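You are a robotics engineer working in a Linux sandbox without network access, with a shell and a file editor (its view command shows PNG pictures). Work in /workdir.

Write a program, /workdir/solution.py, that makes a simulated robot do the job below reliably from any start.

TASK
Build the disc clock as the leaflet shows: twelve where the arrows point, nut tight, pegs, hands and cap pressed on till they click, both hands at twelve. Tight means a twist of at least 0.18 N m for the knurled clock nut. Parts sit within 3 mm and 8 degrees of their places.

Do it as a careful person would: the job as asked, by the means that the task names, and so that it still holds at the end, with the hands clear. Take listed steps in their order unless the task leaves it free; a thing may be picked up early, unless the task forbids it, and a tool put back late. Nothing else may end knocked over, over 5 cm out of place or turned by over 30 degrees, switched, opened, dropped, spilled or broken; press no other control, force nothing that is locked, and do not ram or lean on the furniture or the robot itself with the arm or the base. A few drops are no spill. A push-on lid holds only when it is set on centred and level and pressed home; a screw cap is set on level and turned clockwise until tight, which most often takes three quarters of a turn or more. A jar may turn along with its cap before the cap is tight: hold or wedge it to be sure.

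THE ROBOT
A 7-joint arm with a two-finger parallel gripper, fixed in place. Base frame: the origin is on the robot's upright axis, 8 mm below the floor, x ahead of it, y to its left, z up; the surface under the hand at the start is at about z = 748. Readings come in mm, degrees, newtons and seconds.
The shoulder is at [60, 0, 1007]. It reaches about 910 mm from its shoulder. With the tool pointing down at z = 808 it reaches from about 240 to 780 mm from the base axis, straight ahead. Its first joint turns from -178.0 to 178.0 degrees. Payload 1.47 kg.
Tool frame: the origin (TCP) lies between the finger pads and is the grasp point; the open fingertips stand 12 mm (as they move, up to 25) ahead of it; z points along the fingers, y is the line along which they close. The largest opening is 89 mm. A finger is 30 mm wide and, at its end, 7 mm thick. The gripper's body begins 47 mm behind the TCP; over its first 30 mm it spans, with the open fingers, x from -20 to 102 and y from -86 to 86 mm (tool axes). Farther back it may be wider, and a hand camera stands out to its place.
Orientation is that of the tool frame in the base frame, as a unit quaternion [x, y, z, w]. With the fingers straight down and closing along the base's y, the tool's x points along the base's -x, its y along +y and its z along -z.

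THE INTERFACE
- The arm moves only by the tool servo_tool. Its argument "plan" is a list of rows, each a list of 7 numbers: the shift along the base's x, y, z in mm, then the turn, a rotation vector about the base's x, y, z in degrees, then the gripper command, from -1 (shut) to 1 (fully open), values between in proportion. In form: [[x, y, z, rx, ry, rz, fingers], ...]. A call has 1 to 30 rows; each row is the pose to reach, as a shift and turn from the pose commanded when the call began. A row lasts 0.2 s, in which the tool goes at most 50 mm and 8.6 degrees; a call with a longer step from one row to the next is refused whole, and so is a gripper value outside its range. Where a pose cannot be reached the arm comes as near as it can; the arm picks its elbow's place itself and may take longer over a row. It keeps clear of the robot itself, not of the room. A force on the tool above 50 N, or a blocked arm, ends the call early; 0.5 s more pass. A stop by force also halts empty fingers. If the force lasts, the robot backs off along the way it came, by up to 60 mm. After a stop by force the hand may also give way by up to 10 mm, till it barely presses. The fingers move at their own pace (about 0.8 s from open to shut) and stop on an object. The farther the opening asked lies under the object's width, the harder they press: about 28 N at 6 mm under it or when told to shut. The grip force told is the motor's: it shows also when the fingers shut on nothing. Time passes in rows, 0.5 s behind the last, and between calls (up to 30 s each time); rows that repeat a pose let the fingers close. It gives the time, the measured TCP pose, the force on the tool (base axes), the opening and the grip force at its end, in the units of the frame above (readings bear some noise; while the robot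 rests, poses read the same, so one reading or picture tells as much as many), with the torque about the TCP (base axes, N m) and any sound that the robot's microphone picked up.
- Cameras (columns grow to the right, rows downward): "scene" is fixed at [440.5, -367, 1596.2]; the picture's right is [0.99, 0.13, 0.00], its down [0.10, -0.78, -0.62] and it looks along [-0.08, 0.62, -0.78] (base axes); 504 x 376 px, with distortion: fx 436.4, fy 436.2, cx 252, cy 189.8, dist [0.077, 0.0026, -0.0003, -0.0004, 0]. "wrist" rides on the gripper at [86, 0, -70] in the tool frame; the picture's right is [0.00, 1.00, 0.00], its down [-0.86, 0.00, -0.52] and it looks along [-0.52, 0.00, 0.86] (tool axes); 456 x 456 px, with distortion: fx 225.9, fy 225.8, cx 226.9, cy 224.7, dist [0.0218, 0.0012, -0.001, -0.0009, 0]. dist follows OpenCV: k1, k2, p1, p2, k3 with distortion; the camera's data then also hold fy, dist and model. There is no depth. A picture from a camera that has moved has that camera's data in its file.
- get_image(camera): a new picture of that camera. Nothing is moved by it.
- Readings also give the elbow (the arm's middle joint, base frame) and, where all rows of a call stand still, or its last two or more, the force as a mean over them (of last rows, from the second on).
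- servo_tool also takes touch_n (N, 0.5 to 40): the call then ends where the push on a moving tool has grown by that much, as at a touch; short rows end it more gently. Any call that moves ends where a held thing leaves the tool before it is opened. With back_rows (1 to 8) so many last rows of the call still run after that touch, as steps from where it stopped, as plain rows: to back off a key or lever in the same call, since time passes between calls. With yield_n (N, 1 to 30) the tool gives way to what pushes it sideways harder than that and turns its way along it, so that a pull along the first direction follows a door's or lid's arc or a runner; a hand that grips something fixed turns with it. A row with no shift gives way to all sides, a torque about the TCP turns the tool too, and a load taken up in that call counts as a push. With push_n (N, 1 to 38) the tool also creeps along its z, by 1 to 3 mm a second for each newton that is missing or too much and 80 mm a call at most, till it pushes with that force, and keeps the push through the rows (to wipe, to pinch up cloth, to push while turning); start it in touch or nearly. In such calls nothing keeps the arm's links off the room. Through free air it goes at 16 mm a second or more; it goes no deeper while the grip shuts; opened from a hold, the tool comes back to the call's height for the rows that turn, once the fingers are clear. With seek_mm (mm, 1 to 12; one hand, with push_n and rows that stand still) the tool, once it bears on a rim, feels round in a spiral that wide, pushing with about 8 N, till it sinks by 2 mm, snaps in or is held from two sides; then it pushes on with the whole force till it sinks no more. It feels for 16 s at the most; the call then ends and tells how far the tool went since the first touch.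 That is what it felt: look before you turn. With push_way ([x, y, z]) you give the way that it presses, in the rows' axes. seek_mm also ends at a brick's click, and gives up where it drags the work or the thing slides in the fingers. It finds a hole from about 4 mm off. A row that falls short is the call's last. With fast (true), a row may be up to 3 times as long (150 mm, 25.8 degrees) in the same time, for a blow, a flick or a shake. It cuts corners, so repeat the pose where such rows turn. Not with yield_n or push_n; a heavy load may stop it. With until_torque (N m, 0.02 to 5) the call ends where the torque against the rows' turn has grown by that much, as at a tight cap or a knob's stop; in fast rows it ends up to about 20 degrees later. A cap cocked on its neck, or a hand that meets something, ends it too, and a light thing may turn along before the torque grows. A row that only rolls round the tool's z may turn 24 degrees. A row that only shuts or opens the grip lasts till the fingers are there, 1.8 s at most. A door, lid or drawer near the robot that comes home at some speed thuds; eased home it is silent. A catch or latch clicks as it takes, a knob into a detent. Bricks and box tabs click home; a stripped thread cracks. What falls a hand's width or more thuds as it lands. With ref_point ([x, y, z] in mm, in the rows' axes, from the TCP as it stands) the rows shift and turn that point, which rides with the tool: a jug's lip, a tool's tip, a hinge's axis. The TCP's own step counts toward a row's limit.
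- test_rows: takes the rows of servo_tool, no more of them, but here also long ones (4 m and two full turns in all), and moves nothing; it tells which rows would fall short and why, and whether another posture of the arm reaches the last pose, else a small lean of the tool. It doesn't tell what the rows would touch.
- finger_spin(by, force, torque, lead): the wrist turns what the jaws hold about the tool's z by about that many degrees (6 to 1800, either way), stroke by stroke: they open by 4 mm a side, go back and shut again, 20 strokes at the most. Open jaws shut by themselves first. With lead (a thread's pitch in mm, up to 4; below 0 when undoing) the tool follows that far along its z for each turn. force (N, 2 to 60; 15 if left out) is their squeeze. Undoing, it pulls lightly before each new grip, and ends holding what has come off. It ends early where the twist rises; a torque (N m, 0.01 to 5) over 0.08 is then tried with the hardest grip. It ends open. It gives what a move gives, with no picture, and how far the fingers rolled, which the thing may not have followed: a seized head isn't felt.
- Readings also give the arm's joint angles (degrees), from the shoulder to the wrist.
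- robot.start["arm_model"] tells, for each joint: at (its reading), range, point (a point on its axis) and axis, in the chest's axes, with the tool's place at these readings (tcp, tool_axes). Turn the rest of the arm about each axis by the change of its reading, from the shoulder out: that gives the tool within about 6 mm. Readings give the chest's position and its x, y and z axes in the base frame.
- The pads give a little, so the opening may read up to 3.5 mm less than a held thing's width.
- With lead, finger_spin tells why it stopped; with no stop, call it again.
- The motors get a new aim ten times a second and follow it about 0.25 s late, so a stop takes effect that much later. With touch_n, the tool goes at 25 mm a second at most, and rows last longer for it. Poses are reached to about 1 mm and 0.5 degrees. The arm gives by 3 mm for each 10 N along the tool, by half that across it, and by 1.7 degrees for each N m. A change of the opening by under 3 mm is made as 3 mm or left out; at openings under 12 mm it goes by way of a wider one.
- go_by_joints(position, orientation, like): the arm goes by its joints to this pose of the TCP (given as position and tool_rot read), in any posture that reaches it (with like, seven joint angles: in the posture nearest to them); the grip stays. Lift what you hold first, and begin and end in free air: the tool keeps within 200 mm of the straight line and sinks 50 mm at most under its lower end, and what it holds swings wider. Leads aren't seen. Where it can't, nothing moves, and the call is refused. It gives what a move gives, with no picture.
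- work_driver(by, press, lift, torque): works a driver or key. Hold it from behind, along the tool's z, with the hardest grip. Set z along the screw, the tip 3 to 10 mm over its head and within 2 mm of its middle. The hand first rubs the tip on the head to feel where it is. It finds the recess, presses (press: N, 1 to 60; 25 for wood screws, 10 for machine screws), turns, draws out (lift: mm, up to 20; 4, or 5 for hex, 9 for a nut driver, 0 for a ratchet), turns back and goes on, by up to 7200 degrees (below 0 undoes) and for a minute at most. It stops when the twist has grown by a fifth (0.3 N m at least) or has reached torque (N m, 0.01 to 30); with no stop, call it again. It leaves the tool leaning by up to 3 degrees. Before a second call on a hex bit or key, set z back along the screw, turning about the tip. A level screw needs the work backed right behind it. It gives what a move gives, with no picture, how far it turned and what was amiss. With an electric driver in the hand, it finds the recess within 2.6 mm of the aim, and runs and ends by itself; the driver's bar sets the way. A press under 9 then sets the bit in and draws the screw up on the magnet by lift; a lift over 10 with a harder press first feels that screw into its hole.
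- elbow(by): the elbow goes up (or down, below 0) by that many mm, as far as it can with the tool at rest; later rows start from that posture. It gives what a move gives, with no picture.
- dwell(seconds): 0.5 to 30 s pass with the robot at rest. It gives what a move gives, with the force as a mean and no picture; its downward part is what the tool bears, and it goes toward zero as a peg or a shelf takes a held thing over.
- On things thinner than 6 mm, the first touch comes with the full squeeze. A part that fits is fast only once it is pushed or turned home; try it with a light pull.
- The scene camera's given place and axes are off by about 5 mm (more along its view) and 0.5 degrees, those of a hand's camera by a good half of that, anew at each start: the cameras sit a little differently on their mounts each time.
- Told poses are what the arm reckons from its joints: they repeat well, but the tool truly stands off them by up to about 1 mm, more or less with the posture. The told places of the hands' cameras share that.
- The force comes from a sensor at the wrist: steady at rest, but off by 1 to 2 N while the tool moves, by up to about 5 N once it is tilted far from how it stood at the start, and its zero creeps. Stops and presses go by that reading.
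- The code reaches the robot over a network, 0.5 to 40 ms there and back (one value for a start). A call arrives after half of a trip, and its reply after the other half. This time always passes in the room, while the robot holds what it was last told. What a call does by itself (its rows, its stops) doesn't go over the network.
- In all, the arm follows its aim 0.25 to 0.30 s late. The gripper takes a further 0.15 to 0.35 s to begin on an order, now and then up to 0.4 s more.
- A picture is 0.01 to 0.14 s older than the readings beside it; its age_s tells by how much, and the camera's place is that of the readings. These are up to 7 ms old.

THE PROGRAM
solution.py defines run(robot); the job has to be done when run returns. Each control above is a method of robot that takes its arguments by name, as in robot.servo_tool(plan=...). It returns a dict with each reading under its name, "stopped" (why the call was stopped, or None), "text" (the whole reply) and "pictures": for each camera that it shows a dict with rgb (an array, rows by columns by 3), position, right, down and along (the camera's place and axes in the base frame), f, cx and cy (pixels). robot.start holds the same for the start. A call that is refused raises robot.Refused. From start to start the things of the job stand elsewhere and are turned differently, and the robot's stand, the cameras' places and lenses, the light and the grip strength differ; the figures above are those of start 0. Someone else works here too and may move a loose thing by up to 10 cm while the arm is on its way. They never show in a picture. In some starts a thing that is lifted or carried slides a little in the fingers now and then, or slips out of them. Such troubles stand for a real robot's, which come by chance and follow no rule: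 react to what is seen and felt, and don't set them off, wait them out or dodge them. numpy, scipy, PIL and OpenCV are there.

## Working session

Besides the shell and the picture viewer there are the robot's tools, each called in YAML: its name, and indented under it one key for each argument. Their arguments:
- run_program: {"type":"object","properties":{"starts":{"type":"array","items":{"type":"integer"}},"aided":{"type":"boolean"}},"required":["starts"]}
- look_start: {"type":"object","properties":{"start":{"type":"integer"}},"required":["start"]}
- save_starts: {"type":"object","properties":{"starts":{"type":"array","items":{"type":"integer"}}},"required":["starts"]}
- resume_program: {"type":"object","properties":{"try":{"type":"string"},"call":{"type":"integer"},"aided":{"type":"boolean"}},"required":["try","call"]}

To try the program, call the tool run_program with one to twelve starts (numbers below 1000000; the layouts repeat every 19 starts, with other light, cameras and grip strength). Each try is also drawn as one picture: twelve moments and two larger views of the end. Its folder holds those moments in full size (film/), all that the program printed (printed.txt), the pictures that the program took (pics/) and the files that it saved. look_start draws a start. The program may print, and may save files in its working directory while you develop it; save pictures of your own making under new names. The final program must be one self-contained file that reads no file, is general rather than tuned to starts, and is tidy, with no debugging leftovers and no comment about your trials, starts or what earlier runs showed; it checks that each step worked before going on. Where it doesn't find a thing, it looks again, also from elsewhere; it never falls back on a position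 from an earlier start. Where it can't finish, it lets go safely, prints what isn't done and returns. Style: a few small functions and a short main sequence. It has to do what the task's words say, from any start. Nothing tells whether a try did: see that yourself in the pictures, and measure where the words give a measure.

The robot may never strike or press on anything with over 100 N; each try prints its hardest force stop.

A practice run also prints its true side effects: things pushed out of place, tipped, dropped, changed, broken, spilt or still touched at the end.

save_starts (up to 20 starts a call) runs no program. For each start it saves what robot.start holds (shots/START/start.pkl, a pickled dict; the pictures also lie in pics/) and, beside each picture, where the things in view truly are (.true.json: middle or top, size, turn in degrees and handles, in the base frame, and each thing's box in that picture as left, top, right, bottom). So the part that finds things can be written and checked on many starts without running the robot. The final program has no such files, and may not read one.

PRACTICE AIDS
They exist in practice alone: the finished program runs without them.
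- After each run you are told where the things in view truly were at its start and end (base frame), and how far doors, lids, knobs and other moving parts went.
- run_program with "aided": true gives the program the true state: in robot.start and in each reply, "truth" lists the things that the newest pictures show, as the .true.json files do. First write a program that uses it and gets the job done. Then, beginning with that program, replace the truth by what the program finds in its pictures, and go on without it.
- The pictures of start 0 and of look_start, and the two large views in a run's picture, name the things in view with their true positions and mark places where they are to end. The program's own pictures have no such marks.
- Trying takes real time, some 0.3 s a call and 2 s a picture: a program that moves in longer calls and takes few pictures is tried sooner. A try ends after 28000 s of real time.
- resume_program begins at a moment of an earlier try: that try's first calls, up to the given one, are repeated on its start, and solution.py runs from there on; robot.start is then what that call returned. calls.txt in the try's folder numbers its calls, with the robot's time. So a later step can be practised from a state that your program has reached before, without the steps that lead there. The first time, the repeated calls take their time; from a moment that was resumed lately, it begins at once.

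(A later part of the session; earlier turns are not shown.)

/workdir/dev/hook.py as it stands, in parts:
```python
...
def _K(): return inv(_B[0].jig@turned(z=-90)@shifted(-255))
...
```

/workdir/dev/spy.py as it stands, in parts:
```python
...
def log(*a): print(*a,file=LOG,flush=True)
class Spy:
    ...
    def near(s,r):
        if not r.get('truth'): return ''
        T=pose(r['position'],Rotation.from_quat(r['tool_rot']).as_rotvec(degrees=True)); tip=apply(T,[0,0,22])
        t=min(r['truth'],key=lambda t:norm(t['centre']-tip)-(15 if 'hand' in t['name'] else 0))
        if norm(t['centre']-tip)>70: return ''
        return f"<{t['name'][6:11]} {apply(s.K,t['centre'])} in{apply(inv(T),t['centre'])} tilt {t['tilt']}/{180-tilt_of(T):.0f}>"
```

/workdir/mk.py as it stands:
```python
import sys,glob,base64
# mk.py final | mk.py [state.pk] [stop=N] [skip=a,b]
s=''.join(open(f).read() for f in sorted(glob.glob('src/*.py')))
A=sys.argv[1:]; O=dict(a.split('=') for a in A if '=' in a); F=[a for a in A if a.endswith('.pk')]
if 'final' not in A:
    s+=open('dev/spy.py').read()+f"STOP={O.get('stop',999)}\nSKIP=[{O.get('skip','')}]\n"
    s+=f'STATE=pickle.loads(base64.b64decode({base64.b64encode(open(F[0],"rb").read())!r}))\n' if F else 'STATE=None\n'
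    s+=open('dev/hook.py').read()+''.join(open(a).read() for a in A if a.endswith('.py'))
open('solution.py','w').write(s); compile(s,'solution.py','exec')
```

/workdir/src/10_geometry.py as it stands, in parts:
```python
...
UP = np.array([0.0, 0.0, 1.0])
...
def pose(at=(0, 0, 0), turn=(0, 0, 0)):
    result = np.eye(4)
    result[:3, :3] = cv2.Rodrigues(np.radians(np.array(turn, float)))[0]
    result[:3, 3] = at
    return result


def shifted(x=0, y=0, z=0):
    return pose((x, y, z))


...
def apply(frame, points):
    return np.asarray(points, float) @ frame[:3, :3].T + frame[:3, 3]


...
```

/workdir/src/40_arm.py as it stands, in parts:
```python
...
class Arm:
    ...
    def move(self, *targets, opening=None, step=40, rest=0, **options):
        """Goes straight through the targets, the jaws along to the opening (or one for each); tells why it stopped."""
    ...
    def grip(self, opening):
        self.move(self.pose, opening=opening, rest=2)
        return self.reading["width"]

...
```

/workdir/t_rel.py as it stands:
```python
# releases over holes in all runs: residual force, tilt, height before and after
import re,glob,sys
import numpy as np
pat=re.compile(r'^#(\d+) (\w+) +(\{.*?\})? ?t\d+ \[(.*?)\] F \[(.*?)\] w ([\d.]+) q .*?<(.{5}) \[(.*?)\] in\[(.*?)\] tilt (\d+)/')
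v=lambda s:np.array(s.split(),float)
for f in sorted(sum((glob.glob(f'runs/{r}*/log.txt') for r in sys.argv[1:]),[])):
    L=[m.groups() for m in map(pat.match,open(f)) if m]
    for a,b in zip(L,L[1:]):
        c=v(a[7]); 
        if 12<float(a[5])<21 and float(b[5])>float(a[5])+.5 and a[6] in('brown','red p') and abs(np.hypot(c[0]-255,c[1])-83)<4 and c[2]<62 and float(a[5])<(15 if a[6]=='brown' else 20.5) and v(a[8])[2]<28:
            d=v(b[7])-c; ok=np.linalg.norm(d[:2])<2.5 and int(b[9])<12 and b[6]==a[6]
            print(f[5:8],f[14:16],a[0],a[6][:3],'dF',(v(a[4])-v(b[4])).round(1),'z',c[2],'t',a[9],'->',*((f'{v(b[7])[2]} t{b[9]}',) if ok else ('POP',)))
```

run_program:
  starts: [3,14,18,11,16,7,10,13]
  aided: true

```text
start 3: the program ran to its end; ended at 2025 s after 1123 calls; force stops 0; side effects: none; picture: runs/036_start3/film.png
truly, at the start (base frame, mm): clock face middle [295.0, 503.0, 765.0], turned -39.0 degrees; brown centre disc middle [705.0, 317.0, 749.0], turned -39.0 degrees; small brown peg middle [409.0, 254.0, 739.0], turned -95.0 degrees; small brown peg middle [471.0, 139.0, 739.0], turned -162.0 degrees; small brown peg middle [621.0, 73.0, 747.0], turned -39.0 degrees; small brown peg middle [703.0, 17.0, 739.0], turned 28.0 degrees; small brown peg middle [440.0, 218.0, 739.0], turned -124.0 degrees; small brown peg middle [614.0, 143.0, 747.0], turned -39.0 degrees; small brown peg middle [653.0, 111.0, 747.0], turned -39.0 degrees; small brown peg middle [691.0, 79.0, 747.0], turned -39.0 degrees; large red peg middle [634.0, 243.0, 742.0], turned -42.0 degrees; large red peg middle [646.0, 182.0, 747.0], turned -39.0 degrees; large red peg middle [684.0, 150.0, 747.0], turned -39.0 degrees; large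 red peg middle [723.0, 118.0, 747.0], turned -39.0 degrees; knurled clock nut middle [665.0, 268.0, 750.0], turned -39.0 degrees; short blue hour hand middle [759.0, 237.0, 750.0], turned -45.0 degrees
truly, at the end (base frame, mm): clock face middle [490.0, 341.0, 770.0], turned -40.0 degrees; brown centre disc middle [492.0, 341.0, 781.0], turned 118.0 degrees; small brown peg middle [568.0, 369.0, 780.0], turned -171.0 degrees; small brown peg middle [505.0, 422.0, 780.0], turned -72.0 degrees; small brown peg middle [413.0, 312.0, 780.0], turned 5.0 degrees; small brown peg middle [519.0, 263.0, 780.0], turned -104.0 degrees; small brown peg middle [572.0, 326.0, 780.0], turned -70.0 degrees; small brown peg middle [462.0, 419.0, 780.0], turned -5.0 degrees; small brown peg middle [476.0, 259.0, 780.0], turned -20.0 degrees; small brown peg middle [409.0, 355.0, 780.0], turned 10.0 degrees; large red peg middle [544.0, 404.0, 780.0], turned -24.0 degrees; large red peg middle [554.0, 287.0, 781.0], turned -27.0 degrees; large red peg middle [437.0, 277.0, 780.0], turned -18.0 degrees; large red peg middle [427.0, 394.0, 780.0], turned -5.0 degrees; knurled clock nut middle [491.0, 341.0, 788.0], turned -40.0 degrees; short blue hour hand middle [504.0, 357.0, 797.0], turned -38.0 degrees

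start 14: the program ran to its end; ended at 1966 s after 1119 calls; force stops 0; side effects: none; picture: runs/036_start14/film.png
truly, at the start (base frame, mm): clock face middle [244.0, 445.0, 765.0], turned -50.0 degrees; brown centre disc middle [610.0, 187.0, 749.0], turned -44.0 degrees; small brown peg middle [389.0, 114.0, 739.0], turned 120.0 degrees; small brown peg middle [439.0, -47.0, 739.0], turned -175.0 degrees; small brown peg middle [484.0, -38.0, 747.0], turned -50.0 degrees; small brown peg middle [659.0, -115.0, 739.0], turned -114.0 degrees; small brown peg middle [455.0, 110.0, 742.0], turned 63.0 degrees; small brown peg middle [490.0, 32.0, 747.0], turned -50.0 degrees; small brown peg middle [522.0, -6.0, 747.0], turned -50.0 degrees; small brown peg middle [556.0, -90.0, 739.0], turned 102.0 degrees; large red peg middle [551.0, 240.0, 742.0], turned 127.0 degrees; large red peg middle [528.0, 64.0, 747.0], turned -50.0 degrees; large red peg middle [560.0, 26.0, 747.0], turned -50.0 degrees; large red peg middle [660.0, -30.0, 742.0], turned 32.0 degrees; knurled clock nut middle [564.0, 145.0, 750.0], turned -50.0 degrees; short blue hour hand middle [648.0, 82.0, 745.0], turned -56.0 degrees
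truly, at the end (base frame, mm): clock face middle [406.0, 249.0, 770.0], turned -51.0 degrees; brown centre disc middle [406.0, 249.0, 781.0], turned 128.0 degrees; small brown peg middle [435.0, 326.0, 781.0], turned 3.0 degrees; small brown peg middle [484.0, 220.0, 781.0], turned -101.0 degrees; small brown peg middle [328.0, 278.0, 780.0], turned -2.0 degrees; small brown peg middle [393.0, 331.0, 781.0], turned 148.0 degrees; small brown peg middle [488.0, 262.0, 781.0], turned -41.0 degrees; small brown peg middle [377.0, 171.0, 781.0], turned -20.0 degrees; small brown peg middle [324.0, 235.0, 780.0], turned -17.0 degrees; small brown peg middle [420.0, 167.0, 781.0], turned -75.0 degrees; large red peg middle [459.0, 185.0, 781.0], turned -84.0 degrees; large red peg middle [342.0, 196.0, 781.0], turned -26.0 degrees; large red peg middle [353.0, 313.0, 781.0], turned -1.0 degrees; large red peg middle [470.0, 301.0, 781.0], turned 30.0 degrees; knurled clock nut middle [406.0, 249.0, 788.0], turned -46.0 degrees; short blue hour hand middle [648.0, 82.0, 745.0], turned -56.0 degrees
Stopped, as the hour hand cannot be taken where it lies. Not mounted: hour hand, minute hand, cap.

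start 18: the program ran to its end; ended at 1671 s after 1001 calls; force stops 0; side effects: none; picture: runs/036_start18/film.png
truly, at the start (base frame, mm): clock face middle [138.0, 526.0, 766.0], turned -42.0 degrees; brown centre disc middle [539.0, 322.0, 750.0], turned -44.0 degrees; small brown peg middle [302.0, 221.0, 740.0], turned -87.0 degrees; small brown peg middle [380.0, 83.0, 740.0], turned 65.0 degrees; small brown peg middle [416.0, 35.0, 740.0], turned 111.0 degrees; small brown peg middle [464.0, 0.0, 740.0], turned -101.0 degrees; small brown peg middle [345.0, 204.0, 740.0], turned -2.0 degrees; small brown peg middle [444.0, 155.0, 748.0], turned -42.0 degrees; small brown peg middle [482.0, 122.0, 748.0], turned -42.0 degrees; small brown peg middle [519.0, 89.0, 748.0], turned -42.0 degrees; large red peg middle [429.0, 273.0, 743.0], turned -149.0 degrees; large red peg middle [522.0, 203.0, 742.0], turned -60.0 degrees; large red peg middle [558.0, 164.0, 742.0], turned -48.0 degrees; large red peg middle [594.0, 145.0, 743.0], turned 139.0 degrees; knurled clock nut middle [500.0, 278.0, 751.0], turned -42.0 degrees; short blue hour hand middle [592.0, 230.0, 746.0], turned -49.0 degrees
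truly, at the end (base frame, mm): clock face middle [328.0, 357.0, 771.0], turned -43.0 degrees; brown centre disc middle [329.0, 358.0, 782.0], turned -170.0 degrees; small brown peg middle [302.0, 221.0, 740.0], turned -87.0 degrees; small brown peg middle [380.0, 83.0, 740.0], turned 65.0 degrees; small brown peg middle [416.0, 35.0, 740.0], turned 111.0 degrees; small brown peg middle [464.0, 0.0, 740.0], turned -101.0 degrees; small brown peg middle [345.0, 204.0, 740.0], turned -2.0 degrees; small brown peg middle [444.0, 155.0, 748.0], turned -42.0 degrees; small brown peg middle [482.0, 122.0, 748.0], turned -42.0 degrees; small brown peg middle [519.0, 89.0, 748.0], turned -42.0 degrees; large red peg middle [389.0, 301.0, 800.0], turned -82.0 degrees; large red peg middle [272.0, 296.0, 781.0], turned -51.0 degrees; large red peg middle [385.0, 418.0, 782.0], turned 65.0 degrees; large red peg middle [389.0, 301.0, 781.0], turned 162.0 degrees; knurled clock nut middle [328.0, 357.0, 789.0], turned -35.0 degrees; short blue hour hand middle [592.0, 230.0, 746.0], turned -49.0 degrees
Stopped, as no red peg is to be seen. Not mounted: red peg, brown peg, brown peg, brown peg, brown peg, brown peg, brown peg, brown peg, brown peg, hour hand, minute hand, cap.

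start 11: the program ran to its end; ended at 776 s after 562 calls; force stops 0; side effects: none; picture: runs/036_start11/film.png
truly, at the start (base frame, mm): clock face middle [422.0, 160.0, 772.0], turned -88.0 degrees; brown centre disc middle [559.0, -274.0, 757.0], turned -85.0 degrees; small brown peg middle [279.0, -276.0, 747.0], turned 178.0 degrees; small brown peg middle [281.0, -329.0, 747.0], turned -139.0 degrees; small brown peg middle [281.0, -377.0, 747.0], turned 174.0 degrees; small brown peg middle [317.0, -419.0, 754.0], turned -88.0 degrees; small brown peg middle [456.0, -206.0, 747.0], turned 47.0 degrees; small brown peg middle [363.0, -317.0, 754.0], turned -88.0 degrees; small brown peg middle [365.0, -367.0, 754.0], turned -88.0 degrees; small brown peg middle [367.0, -417.0, 754.0], turned -88.0 degrees; large red peg middle [314.0, -125.0, 749.0], turned -34.0 degrees; large red peg middle [328.0, -217.0, 749.0], turned 71.0 degrees; large red peg middle [415.0, -366.0, 754.0], turned -88.0 degrees; large red peg middle [417.0, -416.0, 754.0], turned -88.0 degrees; knurled clock nut middle [495.0, -283.0, 756.0], turned -89.0 degrees; short blue hour hand middle [543.0, -375.0, 749.0], turned -85.0 degrees
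truly, at the end (base frame, mm): clock face middle [430.0, -94.0, 778.0], turned -88.0 degrees; brown centre disc middle [559.0, -274.0, 757.0], turned -85.0 degrees; small brown peg middle [279.0, -276.0, 747.0], turned 178.0 degrees; small brown peg middle [281.0, -329.0, 747.0], turned -139.0 degrees; small brown peg middle [281.0, -377.0, 747.0], turned 174.0 degrees; small brown peg middle [317.0, -419.0, 754.0], turned -88.0 degrees; small brown peg middle [370.0, -497.0, 747.0], turned 28.0 degrees; small brown peg middle [363.0, -317.0, 754.0], turned -88.0 degrees; small brown peg middle [365.0, -367.0, 754.0], turned -88.0 degrees; small brown peg middle [367.0, -417.0, 754.0], turned -88.0 degrees; large red peg middle [426.0, -495.0, 749.0], turned -55.0 degrees; large red peg middle [328.0, -217.0, 749.0], turned 71.0 degrees; large red peg middle [415.0, -366.0, 754.0], turned -88.0 degrees; large red peg middle [417.0, -416.0, 754.0], turned -88.0 degrees; knurled clock nut middle [495.0, -283.0, 756.0], turned -89.0 degrees; short blue hour hand middle [543.0, -375.0, 749.0], turned -85.0 degrees
Stopped, as the centre disc cannot be taken where it lies. Not mounted: centre disc, nut, red peg, red peg, red peg, red peg, brown peg, brown peg, brown peg, brown peg, brown peg, brown peg, brown peg, brown peg, hour hand, minute hand, cap.

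start 16: the program ran to its end; ended at 1950 s after 1096 calls; force stops 0; side effects: none; picture: runs/036_start16/film.png
truly, at the start (base frame, mm): clock face middle [343.0, 450.0, 766.0], turned -46.0 degrees; brown centre disc middle [728.0, 217.0, 751.0], turned -46.0 degrees; small brown peg middle [525.0, 87.0, 741.0], turned -108.0 degrees; small brown peg middle [581.0, 21.0, 749.0], turned -46.0 degrees; small brown peg middle [616.0, -16.0, 749.0], turned -46.0 degrees; small brown peg middle [696.0, -147.0, 741.0], turned -150.0 degrees; small brown peg middle [583.0, 91.0, 749.0], turned -46.0 degrees; small brown peg middle [617.0, 55.0, 749.0], turned -46.0 degrees; small brown peg middle [652.0, 19.0, 749.0], turned -46.0 degrees; small brown peg middle [686.0, -17.0, 749.0], turned -46.0 degrees; large red peg middle [582.0, 173.0, 743.0], turned -125.0 degrees; large red peg middle [692.0, 116.0, 743.0], turned 169.0 degrees; large red peg middle [721.0, 83.0, 743.0], turned 171.0 degrees; large red peg middle [756.0, -32.0, 743.0], turned 146.0 degrees; knurled clock nut middle [685.0, 177.0, 752.0], turned -59.0 degrees; short blue hour hand middle [764.0, 125.0, 751.0], turned -46.0 degrees
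truly, at the end (base frame, mm): clock face middle [519.0, 266.0, 772.0], turned -48.0 degrees; brown centre disc middle [519.0, 266.0, 782.0], turned 120.0 degrees; small brown peg middle [600.0, 283.0, 782.0], turned -98.0 degrees; small brown peg middle [502.0, 347.0, 782.0], turned -9.0 degrees; small brown peg middle [438.0, 249.0, 782.0], turned -13.0 degrees; small brown peg middle [598.0, 240.0, 782.0], turned -82.0 degrees; small brown peg middle [545.0, 345.0, 782.0], turned -48.0 degrees; small brown peg middle [536.0, 185.0, 782.0], turned -23.0 degrees; small brown peg middle [493.0, 187.0, 782.0], turned -115.0 degrees; small brown peg middle [440.0, 292.0, 782.0], turned -13.0 degrees; large red peg middle [575.0, 204.0, 782.0], turned -36.0 degrees; large red peg middle [457.0, 210.0, 782.0], turned 153.0 degrees; large red peg middle [464.0, 328.0, 782.0], turned 165.0 degrees; large red peg middle [581.0, 321.0, 782.0], turned -168.0 degrees; knurled clock nut middle [519.0, 266.0, 789.0], turned -52.0 degrees; short blue hour hand middle [534.0, 279.0, 799.0], turned -48.0 degrees

start 7: the program ran to its end; ended at 1860 s after 1043 calls; force stops 0; side effects: none; picture: runs/036_start7/film.png
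truly, at the start (base frame, mm): clock face middle [217.0, 533.0, 778.0], turned -43.0 degrees; brown centre disc middle [609.0, 327.0, 762.0], turned -41.0 degrees; small brown peg middle [367.0, 221.0, 752.0], turned -11.0 degrees; small brown peg middle [457.0, 85.0, 752.0], turned -59.0 degrees; small brown peg middle [515.0, 83.0, 760.0], turned -43.0 degrees; small brown peg middle [656.0, 21.0, 752.0], turned -97.0 degrees; small brown peg middle [477.0, 188.0, 760.0], turned -43.0 degrees; small brown peg middle [513.0, 154.0, 760.0], turned -43.0 degrees; small brown peg middle [550.0, 119.0, 760.0], turned -43.0 degrees; small brown peg middle [718.0, 122.0, 752.0], turned -84.0 degrees; large red peg middle [539.0, 244.0, 754.0], turned -90.0 degrees; large red peg middle [547.0, 190.0, 760.0], turned -43.0 degrees; large red peg middle [624.0, 174.0, 754.0], turned -140.0 degrees; large red peg middle [665.0, 149.0, 758.0], turned -150.0 degrees; knurled clock nut middle [572.0, 275.0, 763.0], turned -43.0 degrees; short blue hour hand middle [655.0, 231.0, 763.0], turned -43.0 degrees
truly, at the end (base frame, mm): clock face middle [404.0, 358.0, 783.0], turned -44.0 degrees; brown centre disc middle [404.0, 359.0, 794.0], turned 121.0 degrees; small brown peg middle [483.0, 381.0, 794.0], turned -70.0 degrees; small brown peg middle [484.0, 338.0, 793.0], turned 143.0 degrees; small brown peg middle [444.0, 224.0, 754.0], turned -15.0 degrees; small brown peg middle [427.0, 279.0, 794.0], turned -79.0 degrees; small brown peg middle [384.0, 278.0, 794.0], turned -11.0 degrees; large red peg middle [463.0, 301.0, 794.0], turned -102.0 degrees; large red peg middle [346.0, 298.0, 794.0], turned -8.0 degrees; large red peg middle [461.0, 418.0, 794.0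], turned 63.0 degrees; knurled clock nut middle [404.0, 358.0, 801.0], turned -34.0 degrees; short blue hour hand middle [655.0, 231.0, 763.0], turned -43.0 degrees; long green minute hand middle [697.0, 208.0, 763.0], turned -43.0 degrees; brass spindle cap middle [645.0, 267.0, 756.0], turned -41.0 degrees; disc clock leaflet middle [656.0, 484.0, 878.0], turned -41.0 degrees; top knob middle [687.0, -78.0, 757.0], turned -43.0 degrees
Stopped, as the brown peg has moved. Not mounted: brown peg, hour hand, minute hand, cap.

start 10: the program ran to its end; ended at 295 s after 195 calls; force stops 0; side effects: none; picture: runs/036_start10/film.png
truly, at the start (base frame, mm): clock face middle [438.0, 202.0, 778.0], turned -85.0 degrees; brown centre disc middle [588.0, -228.0, 763.0], turned -90.0 degrees; small brown peg middle [330.0, -89.0, 753.0], turned 150.0 degrees; small brown peg middle [294.0, -143.0, 753.0], turned -152.0 degrees; small brown peg middle [290.0, -281.0, 753.0], turned 10.0 degrees; small brown peg middle [330.0, -458.0, 753.0], turned -44.0 degrees; small brown peg middle [398.0, -228.0, 761.0], turned -85.0 degrees; small brown peg middle [402.0, -278.0, 761.0], turned -85.0 degrees; small brown peg middle [406.0, -328.0, 761.0], turned -85.0 degrees; small brown peg middle [569.0, -430.0, 753.0], turned -23.0 degrees; large red peg middle [447.0, -224.0, 761.0], turned -85.0 degrees; large red peg middle [490.0, -264.0, 755.0], turned -40.0 degrees; large red peg middle [456.0, -323.0, 761.0], turned -85.0 degrees; large red peg middle [494.0, -366.0, 755.0], turned -109.0 degrees; knurled clock nut middle [527.0, -227.0, 764.0], turned -85.0 degrees; short blue hour hand middle [584.0, -328.0, 755.0], turned -87.0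 degrees
truly, at the end (base frame, mm): clock face middle [457.0, -51.0, 784.0], turned -85.0 degrees; brown centre disc middle [577.0, -153.0, 749.0], turned 71.0 degrees; small brown peg middle [290.0, -281.0, 753.0], turned 10.0 degrees; small brown peg middle [330.0, -458.0, 753.0], turned -44.0 degrees; small brown peg middle [398.0, -228.0, 761.0], turned -85.0 degrees; small brown peg middle [402.0, -278.0, 761.0], turned -85.0 degrees; small brown peg middle [406.0, -328.0, 761.0], turned -85.0 degrees; small brown peg middle [569.0, -430.0, 753.0], turned -23.0 degrees; large red peg middle [447.0, -224.0, 761.0], turned -85.0 degrees; large red peg middle [490.0, -264.0, 755.0], turned -40.0 degrees; large red peg middle [456.0, -323.0, 761.0], turned -85.0 degrees; large red peg middle [494.0, -366.0, 755.0], turned -109.0 degrees; knurled clock nut middle [527.0, -227.0, 764.0], turned -85.0 degrees; short blue hour hand middle [584.0, -328.0, 755.0], turned -87.0 degrees; long green minute hand middle [574.0, -361.0, 763.0], turned -85.0 degrees; brass spindle cap middle [541.0, -262.0, 757.0], turned -92.0 degrees
Stopped, as the centre disc cannot be taken where it lies. Not mounted: centre disc, nut, red peg, red peg, red peg, red peg, brown peg, brown peg, brown peg, brown peg, brown peg, brown peg, brown peg, brown peg, hour hand, minute hand, cap.

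start 13: the program ran to its end; ended at 1723 s after 970 calls; force stops 1, the hardest at 50 N; side effects: none; picture: runs/036_start13/film.png
truly, at the start (base frame, mm): clock face middle [342.0, 505.0, 769.0], turned -52.0 degrees; brown centre disc middle [704.0, 237.0, 754.0], turned -52.0 degrees; small brown peg middle [481.0, 75.0, 744.0], turned 105.0 degrees; small brown peg middle [529.0, 6.0, 744.0], turned -165.0 degrees; small brown peg middle [570.0, 16.0, 752.0], turned -52.0 degrees; small brown peg middle [661.0, -130.0, 744.0], turned 174.0 degrees; small brown peg middle [547.0, 126.0, 752.0], turned -52.0 degrees; small brown peg middle [578.0, 86.0, 752.0], turned -52.0 degrees; small brown peg middle [610.0, 47.0, 752.0], turned -52.0 degrees; small brown peg middle [741.0, 17.0, 744.0], turned -149.0 degrees; large red peg middle [491.0, 166.0, 746.0], turned 122.0 degrees; large red peg middle [618.0, 118.0, 752.0], turned -52.0 degrees; large red peg middle [649.0, 78.0, 752.0], turned -52.0 degrees; large red peg middle [702.0, 81.0, 746.0], turned 142.0 degrees; knurled clock nut middle [655.0, 198.0, 755.0], turned -52.0 degrees; short blue hour hand middle [755.0, 145.0, 746.0], turned -49.0 degrees
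truly, at the end (base frame, mm): clock face middle [501.0, 306.0, 775.0], turned -53.0 degrees; brown centre disc middle [501.0, 306.0, 785.0], turned 119.0 degrees; small brown peg middle [583.0, 317.0, 785.0], turned 28.0 degrees; small brown peg middle [577.0, 274.0, 785.0], turned -75.0 degrees; small brown peg middle [424.0, 338.0, 785.0], turned -9.0 degrees; small brown peg middle [511.0, 224.0, 785.0], turned 137.0 degrees; small brown peg middle [490.0, 388.0, 785.0], turned -22.0 degrees; small brown peg middle [469.0, 229.0, 785.0], turned -37.0 degrees; small brown peg middle [418.0, 295.0, 785.0], turned -18.0 degrees; small brown peg middle [532.0, 383.0, 785.0], turned 170.0 degrees; large red peg middle [566.0, 356.0, 785.0], turned 62.0 degrees; large red peg middle [551.0, 240.0, 785.0], turned -37.0 degrees; large red peg middle [435.0, 256.0, 785.0], turned -35.0 degrees; large red peg middle [450.0, 372.0, 785.0], turned 138.0 degrees; knurled clock nut middle [501.0, 306.0, 792.0], turned -44.0 degrees; short blue hour hand middle [516.0, 318.0, 802.0], turned -53.0 degrees
```

```bash
cd /workdir && ./T 036 | cut -c1-900; python t_rel.py 036 > /tmp/r.txt; wc -l /tmp/r.txt; grep -E 'POP|> .* t([5-9]|1.)' /tmp/r.txt; grep -h '^ press' runs/036*/log.txt | awk '{printf "%s%s ", $2, substr($3,1,1)}'
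```

```text
## 036_start10: survey mount_face cen0@69 !centre disc slipped out#92 !centre disc cannot be taken where it lies#118 !centre disc cannot be taken where it lies#132 !centre disc cannot be taken where it lies#145 !centre disc cannot be taken where it lies#157 !centre disc cannot be taken where it lies#169 !centre disc cannot be taken where it lies#181 !centre disc cannot be taken where it lies#193 END call 195 cpu 36 real 278 
## 036_start11: survey mount_face cen0@106 !centre disc cannot be taken where it lies#122 !centre disc cannot be taken where it lies#157 !centre disc cannot be taken where it lies#224 !centre disc cannot be taken where it lies#292 !centre disc cannot be taken where it lies#359 !centre disc cannot be taken where it lies#426 !centre disc cannot be taken where it lies#493 !centre disc cannot be taken where it lies#560 END call 562 cpu 162 real 727 
## 036_start13: survey mount_face cen0@72 nut0@118 red12@182 red3@225 red6@265 red9@304 bro1@345 bro2@424 bro11@501 bro4@561 bro10@624 bro5@664 bro7@703 bro8@742 hou0@780 min0@846 cap0@891 !cap did not click#940 END call 970 cpu 49 real 2467 
## 036_start14: survey mount_face cen0@71 nut0@118 red12@183 red3@266 red6@305 red9@345 bro1@385 bro2@464 !brown peg cannot be taken where it lies#474 !brown peg cannot be taken where it lies#493 bro11@608 !brown peg did not stay in line with its seat#662 bro4@720 bro10@780 bro5@841 bro7@880 !brown peg did not stay in line with its seat#909 bro8@962 hou0@1003 !hour hand cannot be taken where it lies#1019 !hour hand cannot be taken where it lies#1033 !hour hand cannot be taken where it lies#1047 !hour hand cannot be taken where it lies#1061 !hour hand cannot be taken where it lies#1075 !hour hand cannot be taken where it lies#1089 !hour hand cannot be taken where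 it lies#1103 !hour hand cannot be taken where it lies#1117 END call 1119 cpu 89 real 2476 
## 036_start16: survey mount_face cen0@88 nut0@134 red12@199 !red peg did not stay in line with its seat#264 red3@346 red6@386 red9@425 bro1@465 bro2@525 bro11@584 bro4@626 bro10@664 !brown peg did not stay in line with its seat#693 bro5@750 !brown peg did not stay in line with its seat#779 bro7@854 bro8@894 hou0@932 min0@962 !minute hand did not stay in line with its seat#1004 cap0@1041 END call 1096 cpu 62 real 2590 
## 036_start18: survey mount_face cen0@71 nut0@120 red12@183 red3@240 red6@299 !red peg is not where it was#349 red9@397 !!! TROUBLE no red peg is to be seen#445 !!! TROUBLE no red peg is to be seen#503 !!! TROUBLE no red peg is to be seen#586 !!! TROUBLE no red peg is to be seen#670 !!! TROUBLE no red peg is to be seen#752 !!! TROUBLE no red peg is to be seen#834 !!! TROUBLE no red peg is to be seen#917 !!! TROUBLE no red peg is to be seen#999 END call 1001 cpu 285 real 1927 
## 036_start3: survey mount_face cen0@89 nut0@135 red12@198 red3@257 red6@293 red9@333 bro1@372 !brown peg is not where it was#446 bro2@547 bro11@629 bro4@690 bro10@767 bro5@807 bro7@846 bro8@888 hou0@928 min0@977 cap0@1026 END call 1123 cpu 66 real 2694 
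## 036_start7: survey mount_face cen0@73 nut0@121 !!! TROUBLE a place cannot be seen#178 red12@203 red3@286 red6@324 red9@364 bro1@404 bro2@507 bro11@586 bro4@645 bro10@702 !brown peg is not where it was#731 !brown peg did not stay in line with its seat#796 bro5@853 bro7@892 bro8@931 !brown peg slipped out#946 !brown peg has moved#970 !brown peg has moved#982 !brown peg has moved#993 !brown peg has moved#1005 !brown peg has moved#1017 !brown peg has moved#1030 !brown peg has moved#1041 END call 1043 cpu 114 real 2300 
71 /tmp/r.txt
036 14 651 bro dF [-0.1  2.2  1.4] z 54.3 t 1 -> POP
036 14 900 bro dF [0.1 0.  0.1] z 54.3 t 0 -> POP
036 16 254 red dF [ 2.5 -0.5  1. ] z 55.6 t 0 -> POP
036 16 368 red dF [-0.2 -0.1  0.7] z 53.6 t 1 -> 56.6 t5
036 16 684 bro dF [ 0.2 -2.4  0.5] z 55.6 t 0 -> POP
036 16 770 bro dF [-0.1  0.   0.4] z 56.6 t 0 -> POP
036 3/ 435 bro dF [-0.6 -1.3  0.2] z 55.9 t 1 -> POP
036 7/ 722 bro dF [-2.3  1.   0.5] z 55.4 t 0 -> POP
036 7/ 787 bro dF [-0.2 -0.1  0.1] z 56.4 t 0 -> POP
22C 19C 16C 19C 16C 16C 16C 16C 19C 13C 16C 13C 10C 13C 22[ 28C 16C 10C 16C 16C 10C 16C 13C 16C 10C 13C 13C 19C 19C 13C 13C 19C 16C 16C 13C 13C 19C 16C 19C 13C 13C 16C 13C 19C 13C 16C 10C 16C 16C 16C 16C 13C 13C 19C 19C 19C 16C 16C 16C 13C 19C 13C 16C 16C 10C 19C 13C 13C 16C 16C 16C 
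```

```bash
cd /workdir
for r in "14 896 902" "16 767 772" "7 783 789" "3 431 437" "16 250 256" "14 646 653"; do set -- $r; ./P 036_start$1 $2 $3 | grep '^#' | grep -v image | head -n -1 | cut -c1-110; echo; done; awk '{gsub(/[\[\]]/," "); if ($6*$6+$7*$7>1) print}' /tmp/r.txt | grep -v POP | sed 's/  */ /g'
```

```text
#896 {4} [213.6 -74.2 99.4] F [-0.4 -0.3 -0.6] w 14.1 <[214 -73 76.3] t1/1> 
#898 {8} [211.6 -72.5 85.3] F [-0.4 -0.2 -0.9] w 14.1 <[211 -71.8 62.3] t0/0> 
#899 {10, t3} [211.7 -73.5 77.5] F [-0.2 -0.5 0.2] w 14.1 <[211.8 -72.5 54.3] t0/0> TOUCH7
#900 dwell {seconds: 1} [212.4 -74 77.5] F [-0.3 -0.3 -0.4] w 14.1 <[212.6 -73.1 54.3] t0/0> 
#901 {3} [212.4 -74 77.5] F [-0.4 -0.3 -0.5] w 22.4 <[213.1 -70.9 51.3] t73/0> 

#767 {8} [295.5 -72.9 85.3] F [-0.1 -0.9 0] w 14.1 <[295.4 -73.7 62.6] t0/0> 
#768 {10, t3} [295 -72.5 78.1] F [-0.5 -0.8 1.5] w 14.1 <[295.4 -72.3 54.6] t0/0> TOUCH8
#769 dwell {seconds: 1} [294.2 -72.5 78.3] F [0.6 -1.8 1.5] w 14.1 <[294.7 -73 55.6] t0/0> 
#770 {5} [294.3 -72.5 79.5] F [-0.3 -1.1 0.8] w 14.1 <[294.7 -73 56.6] t0/0> 
#771 {3} [294.5 -72 79.5] F [-0.2 -1.1 0.4] w 21.7 <[292.6 -75.2 52.6] t73/0> 

#783 go_by  [185.7 43.9 100] F [0.8 0.2 -0.3] w 14.1 <[185.2 43.4 78.4] t0/0> 
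#785 {8} [185 44.7 85.6] F [0.7 0.4 -0.2] w 14.1 <[184.6 44.1 63.4] t0/0> 
#786 {10, t3} [185.7 43.4 78.7] F [-0.3 0.6 0.2] w 14.1 <[185.2 43.4 56.4] t0/0> TOUCH7
#787 dwell {seconds: 1} [185.9 43.4 78.7] F [0.2 0.5 -0.1] w 14.1 <[185.2 43.4 56.4] t0/0> 
#788 {3} [185.9 43.4 78.7] F [0.4 0.6 -0.2] w 22.5 <[183.1 42.8 52.4] t74/0> 

#431 go_by  [297.2 71.6 99.7] F [0.2 -1 0.2] w 14.1 <[297.5 71 76.9] t0/0> 
#433 {8} [294.8 70.3 85.8] F [0.5 -1 0.4] w 14.1 <[294.5 69.9 62.9] t0/0> 
#434 {10, t3} [295.3 71.5 78.9] F [-0.1 -1.8 0.8] w 14.1 <[295.4 72 55.9] t1/0> TOUCH7
#435 dwell {seconds: 1} [295.3 71.5 78.9] F [-0.3 -2.2 0.6] w 14.1 <[295.4 72 55.9] t1/0> 
#436 {3} [294.4 72.4 78.9] F [0.3 -0.9 0.4] w 21.8 <[253.7 81.7 47.9] t0/0> 

#250 go_by  [257 82.4 98.4] F [0.2 -0.8 -0.1] w 19.9 <[256.8 82.5 75.6] t0/0> 
#252 {8} [253.7 83.1 86.3] F [0.2 -0.8 0.7] w 19.9 <[254 83.9 63.6] t0/0> 
#253 {11, t3} [255.9 82.8 77.6] F [0.8 -1.6 1.6] w 19.9 <[256.1 83.2 54.6] t0/0> TOUCH10
#254 dwell {seconds: 1} [255.6 82.7 77.9] F [2.9 -1.1 1.5] w 19.9 <[256.1 83.2 55.6] t0/0> 
#255 {3} [255.2 82.8 77.7] F [0.4 -0.6 0.5] w 28.9 <[254.2 75.4 54.6] t180/0> 

#646 go_by  [214.6 71 123.9] F [-0.3 -0.2 -0.7] w 14.1 <[214.4 71.2 101.3] t1/0> 
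#647 {4} [213.7 71.1 99.4] F [-0.4 -0.2 -0.5] w 14.1 <[213.6 71.8 76.3] t1/0> 
#649 {8} [215.5 72.1 85.8] F [-0.2 0.3 -0.6] w 14.1 <[215 72 63.3] t1/0> 
#650 {11, t3} [214.9 72 76.7] F [-0.6 0.4 -0.1] w 14.1 <[215 72 54.3] t1/0> TOUCH9
#651 dwell {seconds: 1} [214.5 71.3 76.9] F [0.1 2.1 0.5] w 14.1 <[214.4 71.2 54.3] t1/0> 
#652 {3} [214.5 70.7 76.7] F [0.2 -0.1 -0.9] w 21.7 <[221.7 61.2 52.3] t90/0> 

036 13 540 bro dF 0.5 0.9 0.6 z 55.1 t 0 -> 56.1 t1
036 13 605 bro dF -1.5 0.5 0.3 z 55.1 t 0 -> 56.1 t1
036 14 288 red dF -1.3 0.2 0.3 z 53.3 t 0 -> 53.3 t0
036 14 326 red dF 0.4 1.3 0.9 z 55.3 t 0 -> 55.3 t3
036 16 325 red dF 2.1 0. 0.5 z 55.6 t 0 -> 56.6 t3
036 3/ 236 red dF -0.2 -1.2 0.9 z 54.9 t 2 -> 55.9 t3
036 3/ 276 red dF 2.3 -1. 0.2 z 55.9 t 1 -> 55.9 t1
036 3/ 749 bro dF -2. -1.8 0. z 53.9 t 1 -> 54.9 t2
036 3/ 826 bro dF -2. -2.3 0.8 z 55.9 t 1 -> 55.9 t2
036 7/ 834 bro dF -2.3 1.3 0.9 z 55.4 t 0 -> 56.4 t4
```

```bash
cd /workdir && cat > dev/y5.py <<'EOF'
def build(b):
    a=b.arm; a.opening=0; f0=np.array(a.reading['wrist_force']); w=round(a.reading['width'])
    t=min(R.start['truth'],key=lambda t:norm(t['centre']-apply(a.pose,[0,0,22]))); foot=apply(inv(a.pose),np.array(t['centre'])-9*UP)*[1,0,1]
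    def st(t=''): log('S',t,f"{apply(_K()@a.pose,foot)} F{_K()[:3,:3]@(a.reading['wrist_force']-f0)} {R.near(R.last)[7:].split('in')[0]} {R.near(R.last).split('tilt')[-1]}",'CLICK'*a.clicked)
    def rock(d): a.move(a.pose@pose(foot,(d,0,0))@pose(-foot),step=1,rest=2); st(f'rock{d}')
    def down(d): a.move(shifted(z=-d)@a.pose,step=1,rest=1,touch_n=3); st('down')
    top=a.pose
    for ang in (8,11,14):
        down(12); rock(ang); down(6); rock(-ang); down(3)
        a.move(shifted(z=1)@a.pose,rest=3); st('up'); 
        if ang<14: a.move(shifted(z=10)@a.pose,step=2,rest=3); a.move(top,rest=3); st('top')
    a.grip(w+8); st('open')
EOF
python mk.py runs/034_start38/state_0180.pk dev/y5.py
```

```text
(no output)
```

resume_program:
  try: "034_start38"
  call: 232
  aided: true

```text
start 38: the program ran to its end; ended at 562 s after 23 calls; force stops 0; side effects: none; picture: runs/037_start38/film.png
truly, at the start (base frame, mm): clock face middle [201.0, 506.0, 777.0], turned -47.0 degrees; brown centre disc middle [584.0, 269.0, 762.0], turned -47.0 degrees; small brown peg middle [289.0, 213.0, 752.0], turned -179.0 degrees; small brown peg middle [408.0, 55.0, 752.0], turned -122.0 degrees; small brown peg middle [469.0, 38.0, 760.0], turned -47.0 degrees; small brown peg middle [662.0, -16.0, 752.0], turned -26.0 degrees; small brown peg middle [378.0, 131.0, 752.0], turned 135.0 degrees; small brown peg middle [471.0, 109.0, 760.0], turned -47.0 degrees; small brown peg middle [506.0, 72.0, 760.0], turned -47.0 degrees; small brown peg middle [659.0, 44.0, 752.0], turned 107.0 degrees; large red peg middle [474.0, 179.0, 760.0], turned -47.0 degrees; large red peg middle [549.0, 160.0, 755.0], turned -48.0 degrees; large red peg middle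 [542.0, 107.0, 760.0], turned -47.0 degrees; large red peg middle [603.0, 45.0, 754.0], turned -176.0 degrees; knurled clock nut middle [538.0, 226.0, 763.0], turned -47.0 degrees; short blue hour hand middle [619.0, 177.0, 762.0], turned -47.0 degrees
truly, at the end (base frame, mm): clock face middle [375.0, 321.0, 783.0], turned -47.0 degrees; brown centre disc middle [375.0, 321.0, 793.0], turned 118.0 degrees; small brown peg middle [289.0, 213.0, 752.0], turned -179.0 degrees; small brown peg middle [408.0, 55.0, 752.0], turned -122.0 degrees; small brown peg middle [469.0, 38.0, 760.0], turned -47.0 degrees; small brown peg middle [662.0, -16.0, 752.0], turned -26.0 degrees; small brown peg middle [378.0, 131.0, 752.0], turned 135.0 degrees; small brown peg middle [471.0, 109.0, 760.0], turned -47.0 degrees; small brown peg middle [506.0, 72.0, 760.0], turned -47.0 degrees; small brown peg middle [659.0, 44.0, 752.0], turned 107.0 degrees; large red peg middle [474.0, 179.0, 760.0], turned -47.0 degrees; large red peg middle [436.0, 377.0, 801.0], turned -16.0 degrees; large red peg middle [542.0, 107.0, 760.0], turned -47.0 degrees; large red peg middle [603.0, 45.0, 754.0], turned -176.0 degrees; knurled clock nut middle [375.0, 321.0, 800.0], turned -42.0 degrees; short blue hour hand middle [619.0, 177.0, 762.0], turned -47.0 degrees
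```

```bash
cd /workdir && grep -E '^S|Error' runs/037*/log.txt | sed 's/  */ /g'
```

```text
S down [254.1 82.4 46.5] F[-0.3 -0. 0.5] [254.1 82.9 55.9] 2/0> 
S rock8 [254.4 81.7 46.8] F[-0.1 0.1 0.1] [255.5 82.9 55.9] 6/8> 
S down [254.4 81.9 45.2] F[-0.2 -0.4 2. ] [255.5 82.9 53.9] 6/8> 
S rock-8 [254.3 81.9 44.9] F[-0.2 0.1 1.9] [254.8 82.2 53.9] 2/0> 
S down [254.7 82. 44.3] F[-0.1 -0.1 1.8] [254.8 82.2 53.9] 2/0> 
S up [254.6 82. 45.1] F[-0. 0.3 0.9] [254.8 82.2 54.9] 2/0> 
S top [254.4 82.2 52.5] F[-0.1 0.1 -0.1] [254.8 82.2 61.9] 2/0> 
S down [254.5 82.1 44.7] F[-0.1 -0.6 1.7] [254.8 82.2 53.9] 2/0> 
S rock11 [254.6 82. 44.9] F[-0.4 0.4 2.4] [256.2 83.6 53.9] 10/11> 
S down [254.5 82. 44.2] F[-0.3 -0.3 2.1] [256.2 83.6 53.9] 10/11> 
S rock-11 [254.7 82.4 44.9] F[ 0.1 -0.2 0.9] [254.1 82.9 54.9] 2/0> 
S down [254.7 82.6 44.6] F[-0.1 -0.5 1.6] [254.1 82.9 53.9] 2/0> 
S up [254.7 82.6 45.2] F[-0.1 0.1 0.9] [254.1 82.9 54.9] 2/0> 
S top [255.2 82.3 53.3] F[ 0.1 -0.1 -0. ] [255.5 82.9 62.9] 2/0> 
S down [255. 82.4 45.1] F[-0.1 -0.4 1.4] [254.8 82.2 53.9] 2/0> 
S rock14 [255.4 82.1 45.4] F[-0.1 -0. 1.4] [256.9 84.4 54.9] 13/14> 
S down [255.3 82.2 44.6] F[-0.3 -0.6 1.8] [256.9 84.4 53.9] 13/14> 
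S rock-14 [254.9 82.5 44.9] F[-0.9 0. 1.9] [255.5 82.9 53.9] 2/0> 
S down [255.2 82.3 44.4] F[-0.3 -0.3 2. ] [255.5 82.9 53.9] 2/0> 
S up [255.2 82.4 45.1] F[0.2 0.2 1.1] [255.5 82.9 54.9] 2/0> 
S open [255.2 82.4 45.1] F[0.1 0.2 0.1] [255.5 82.9 55.9] 2/0> 
```

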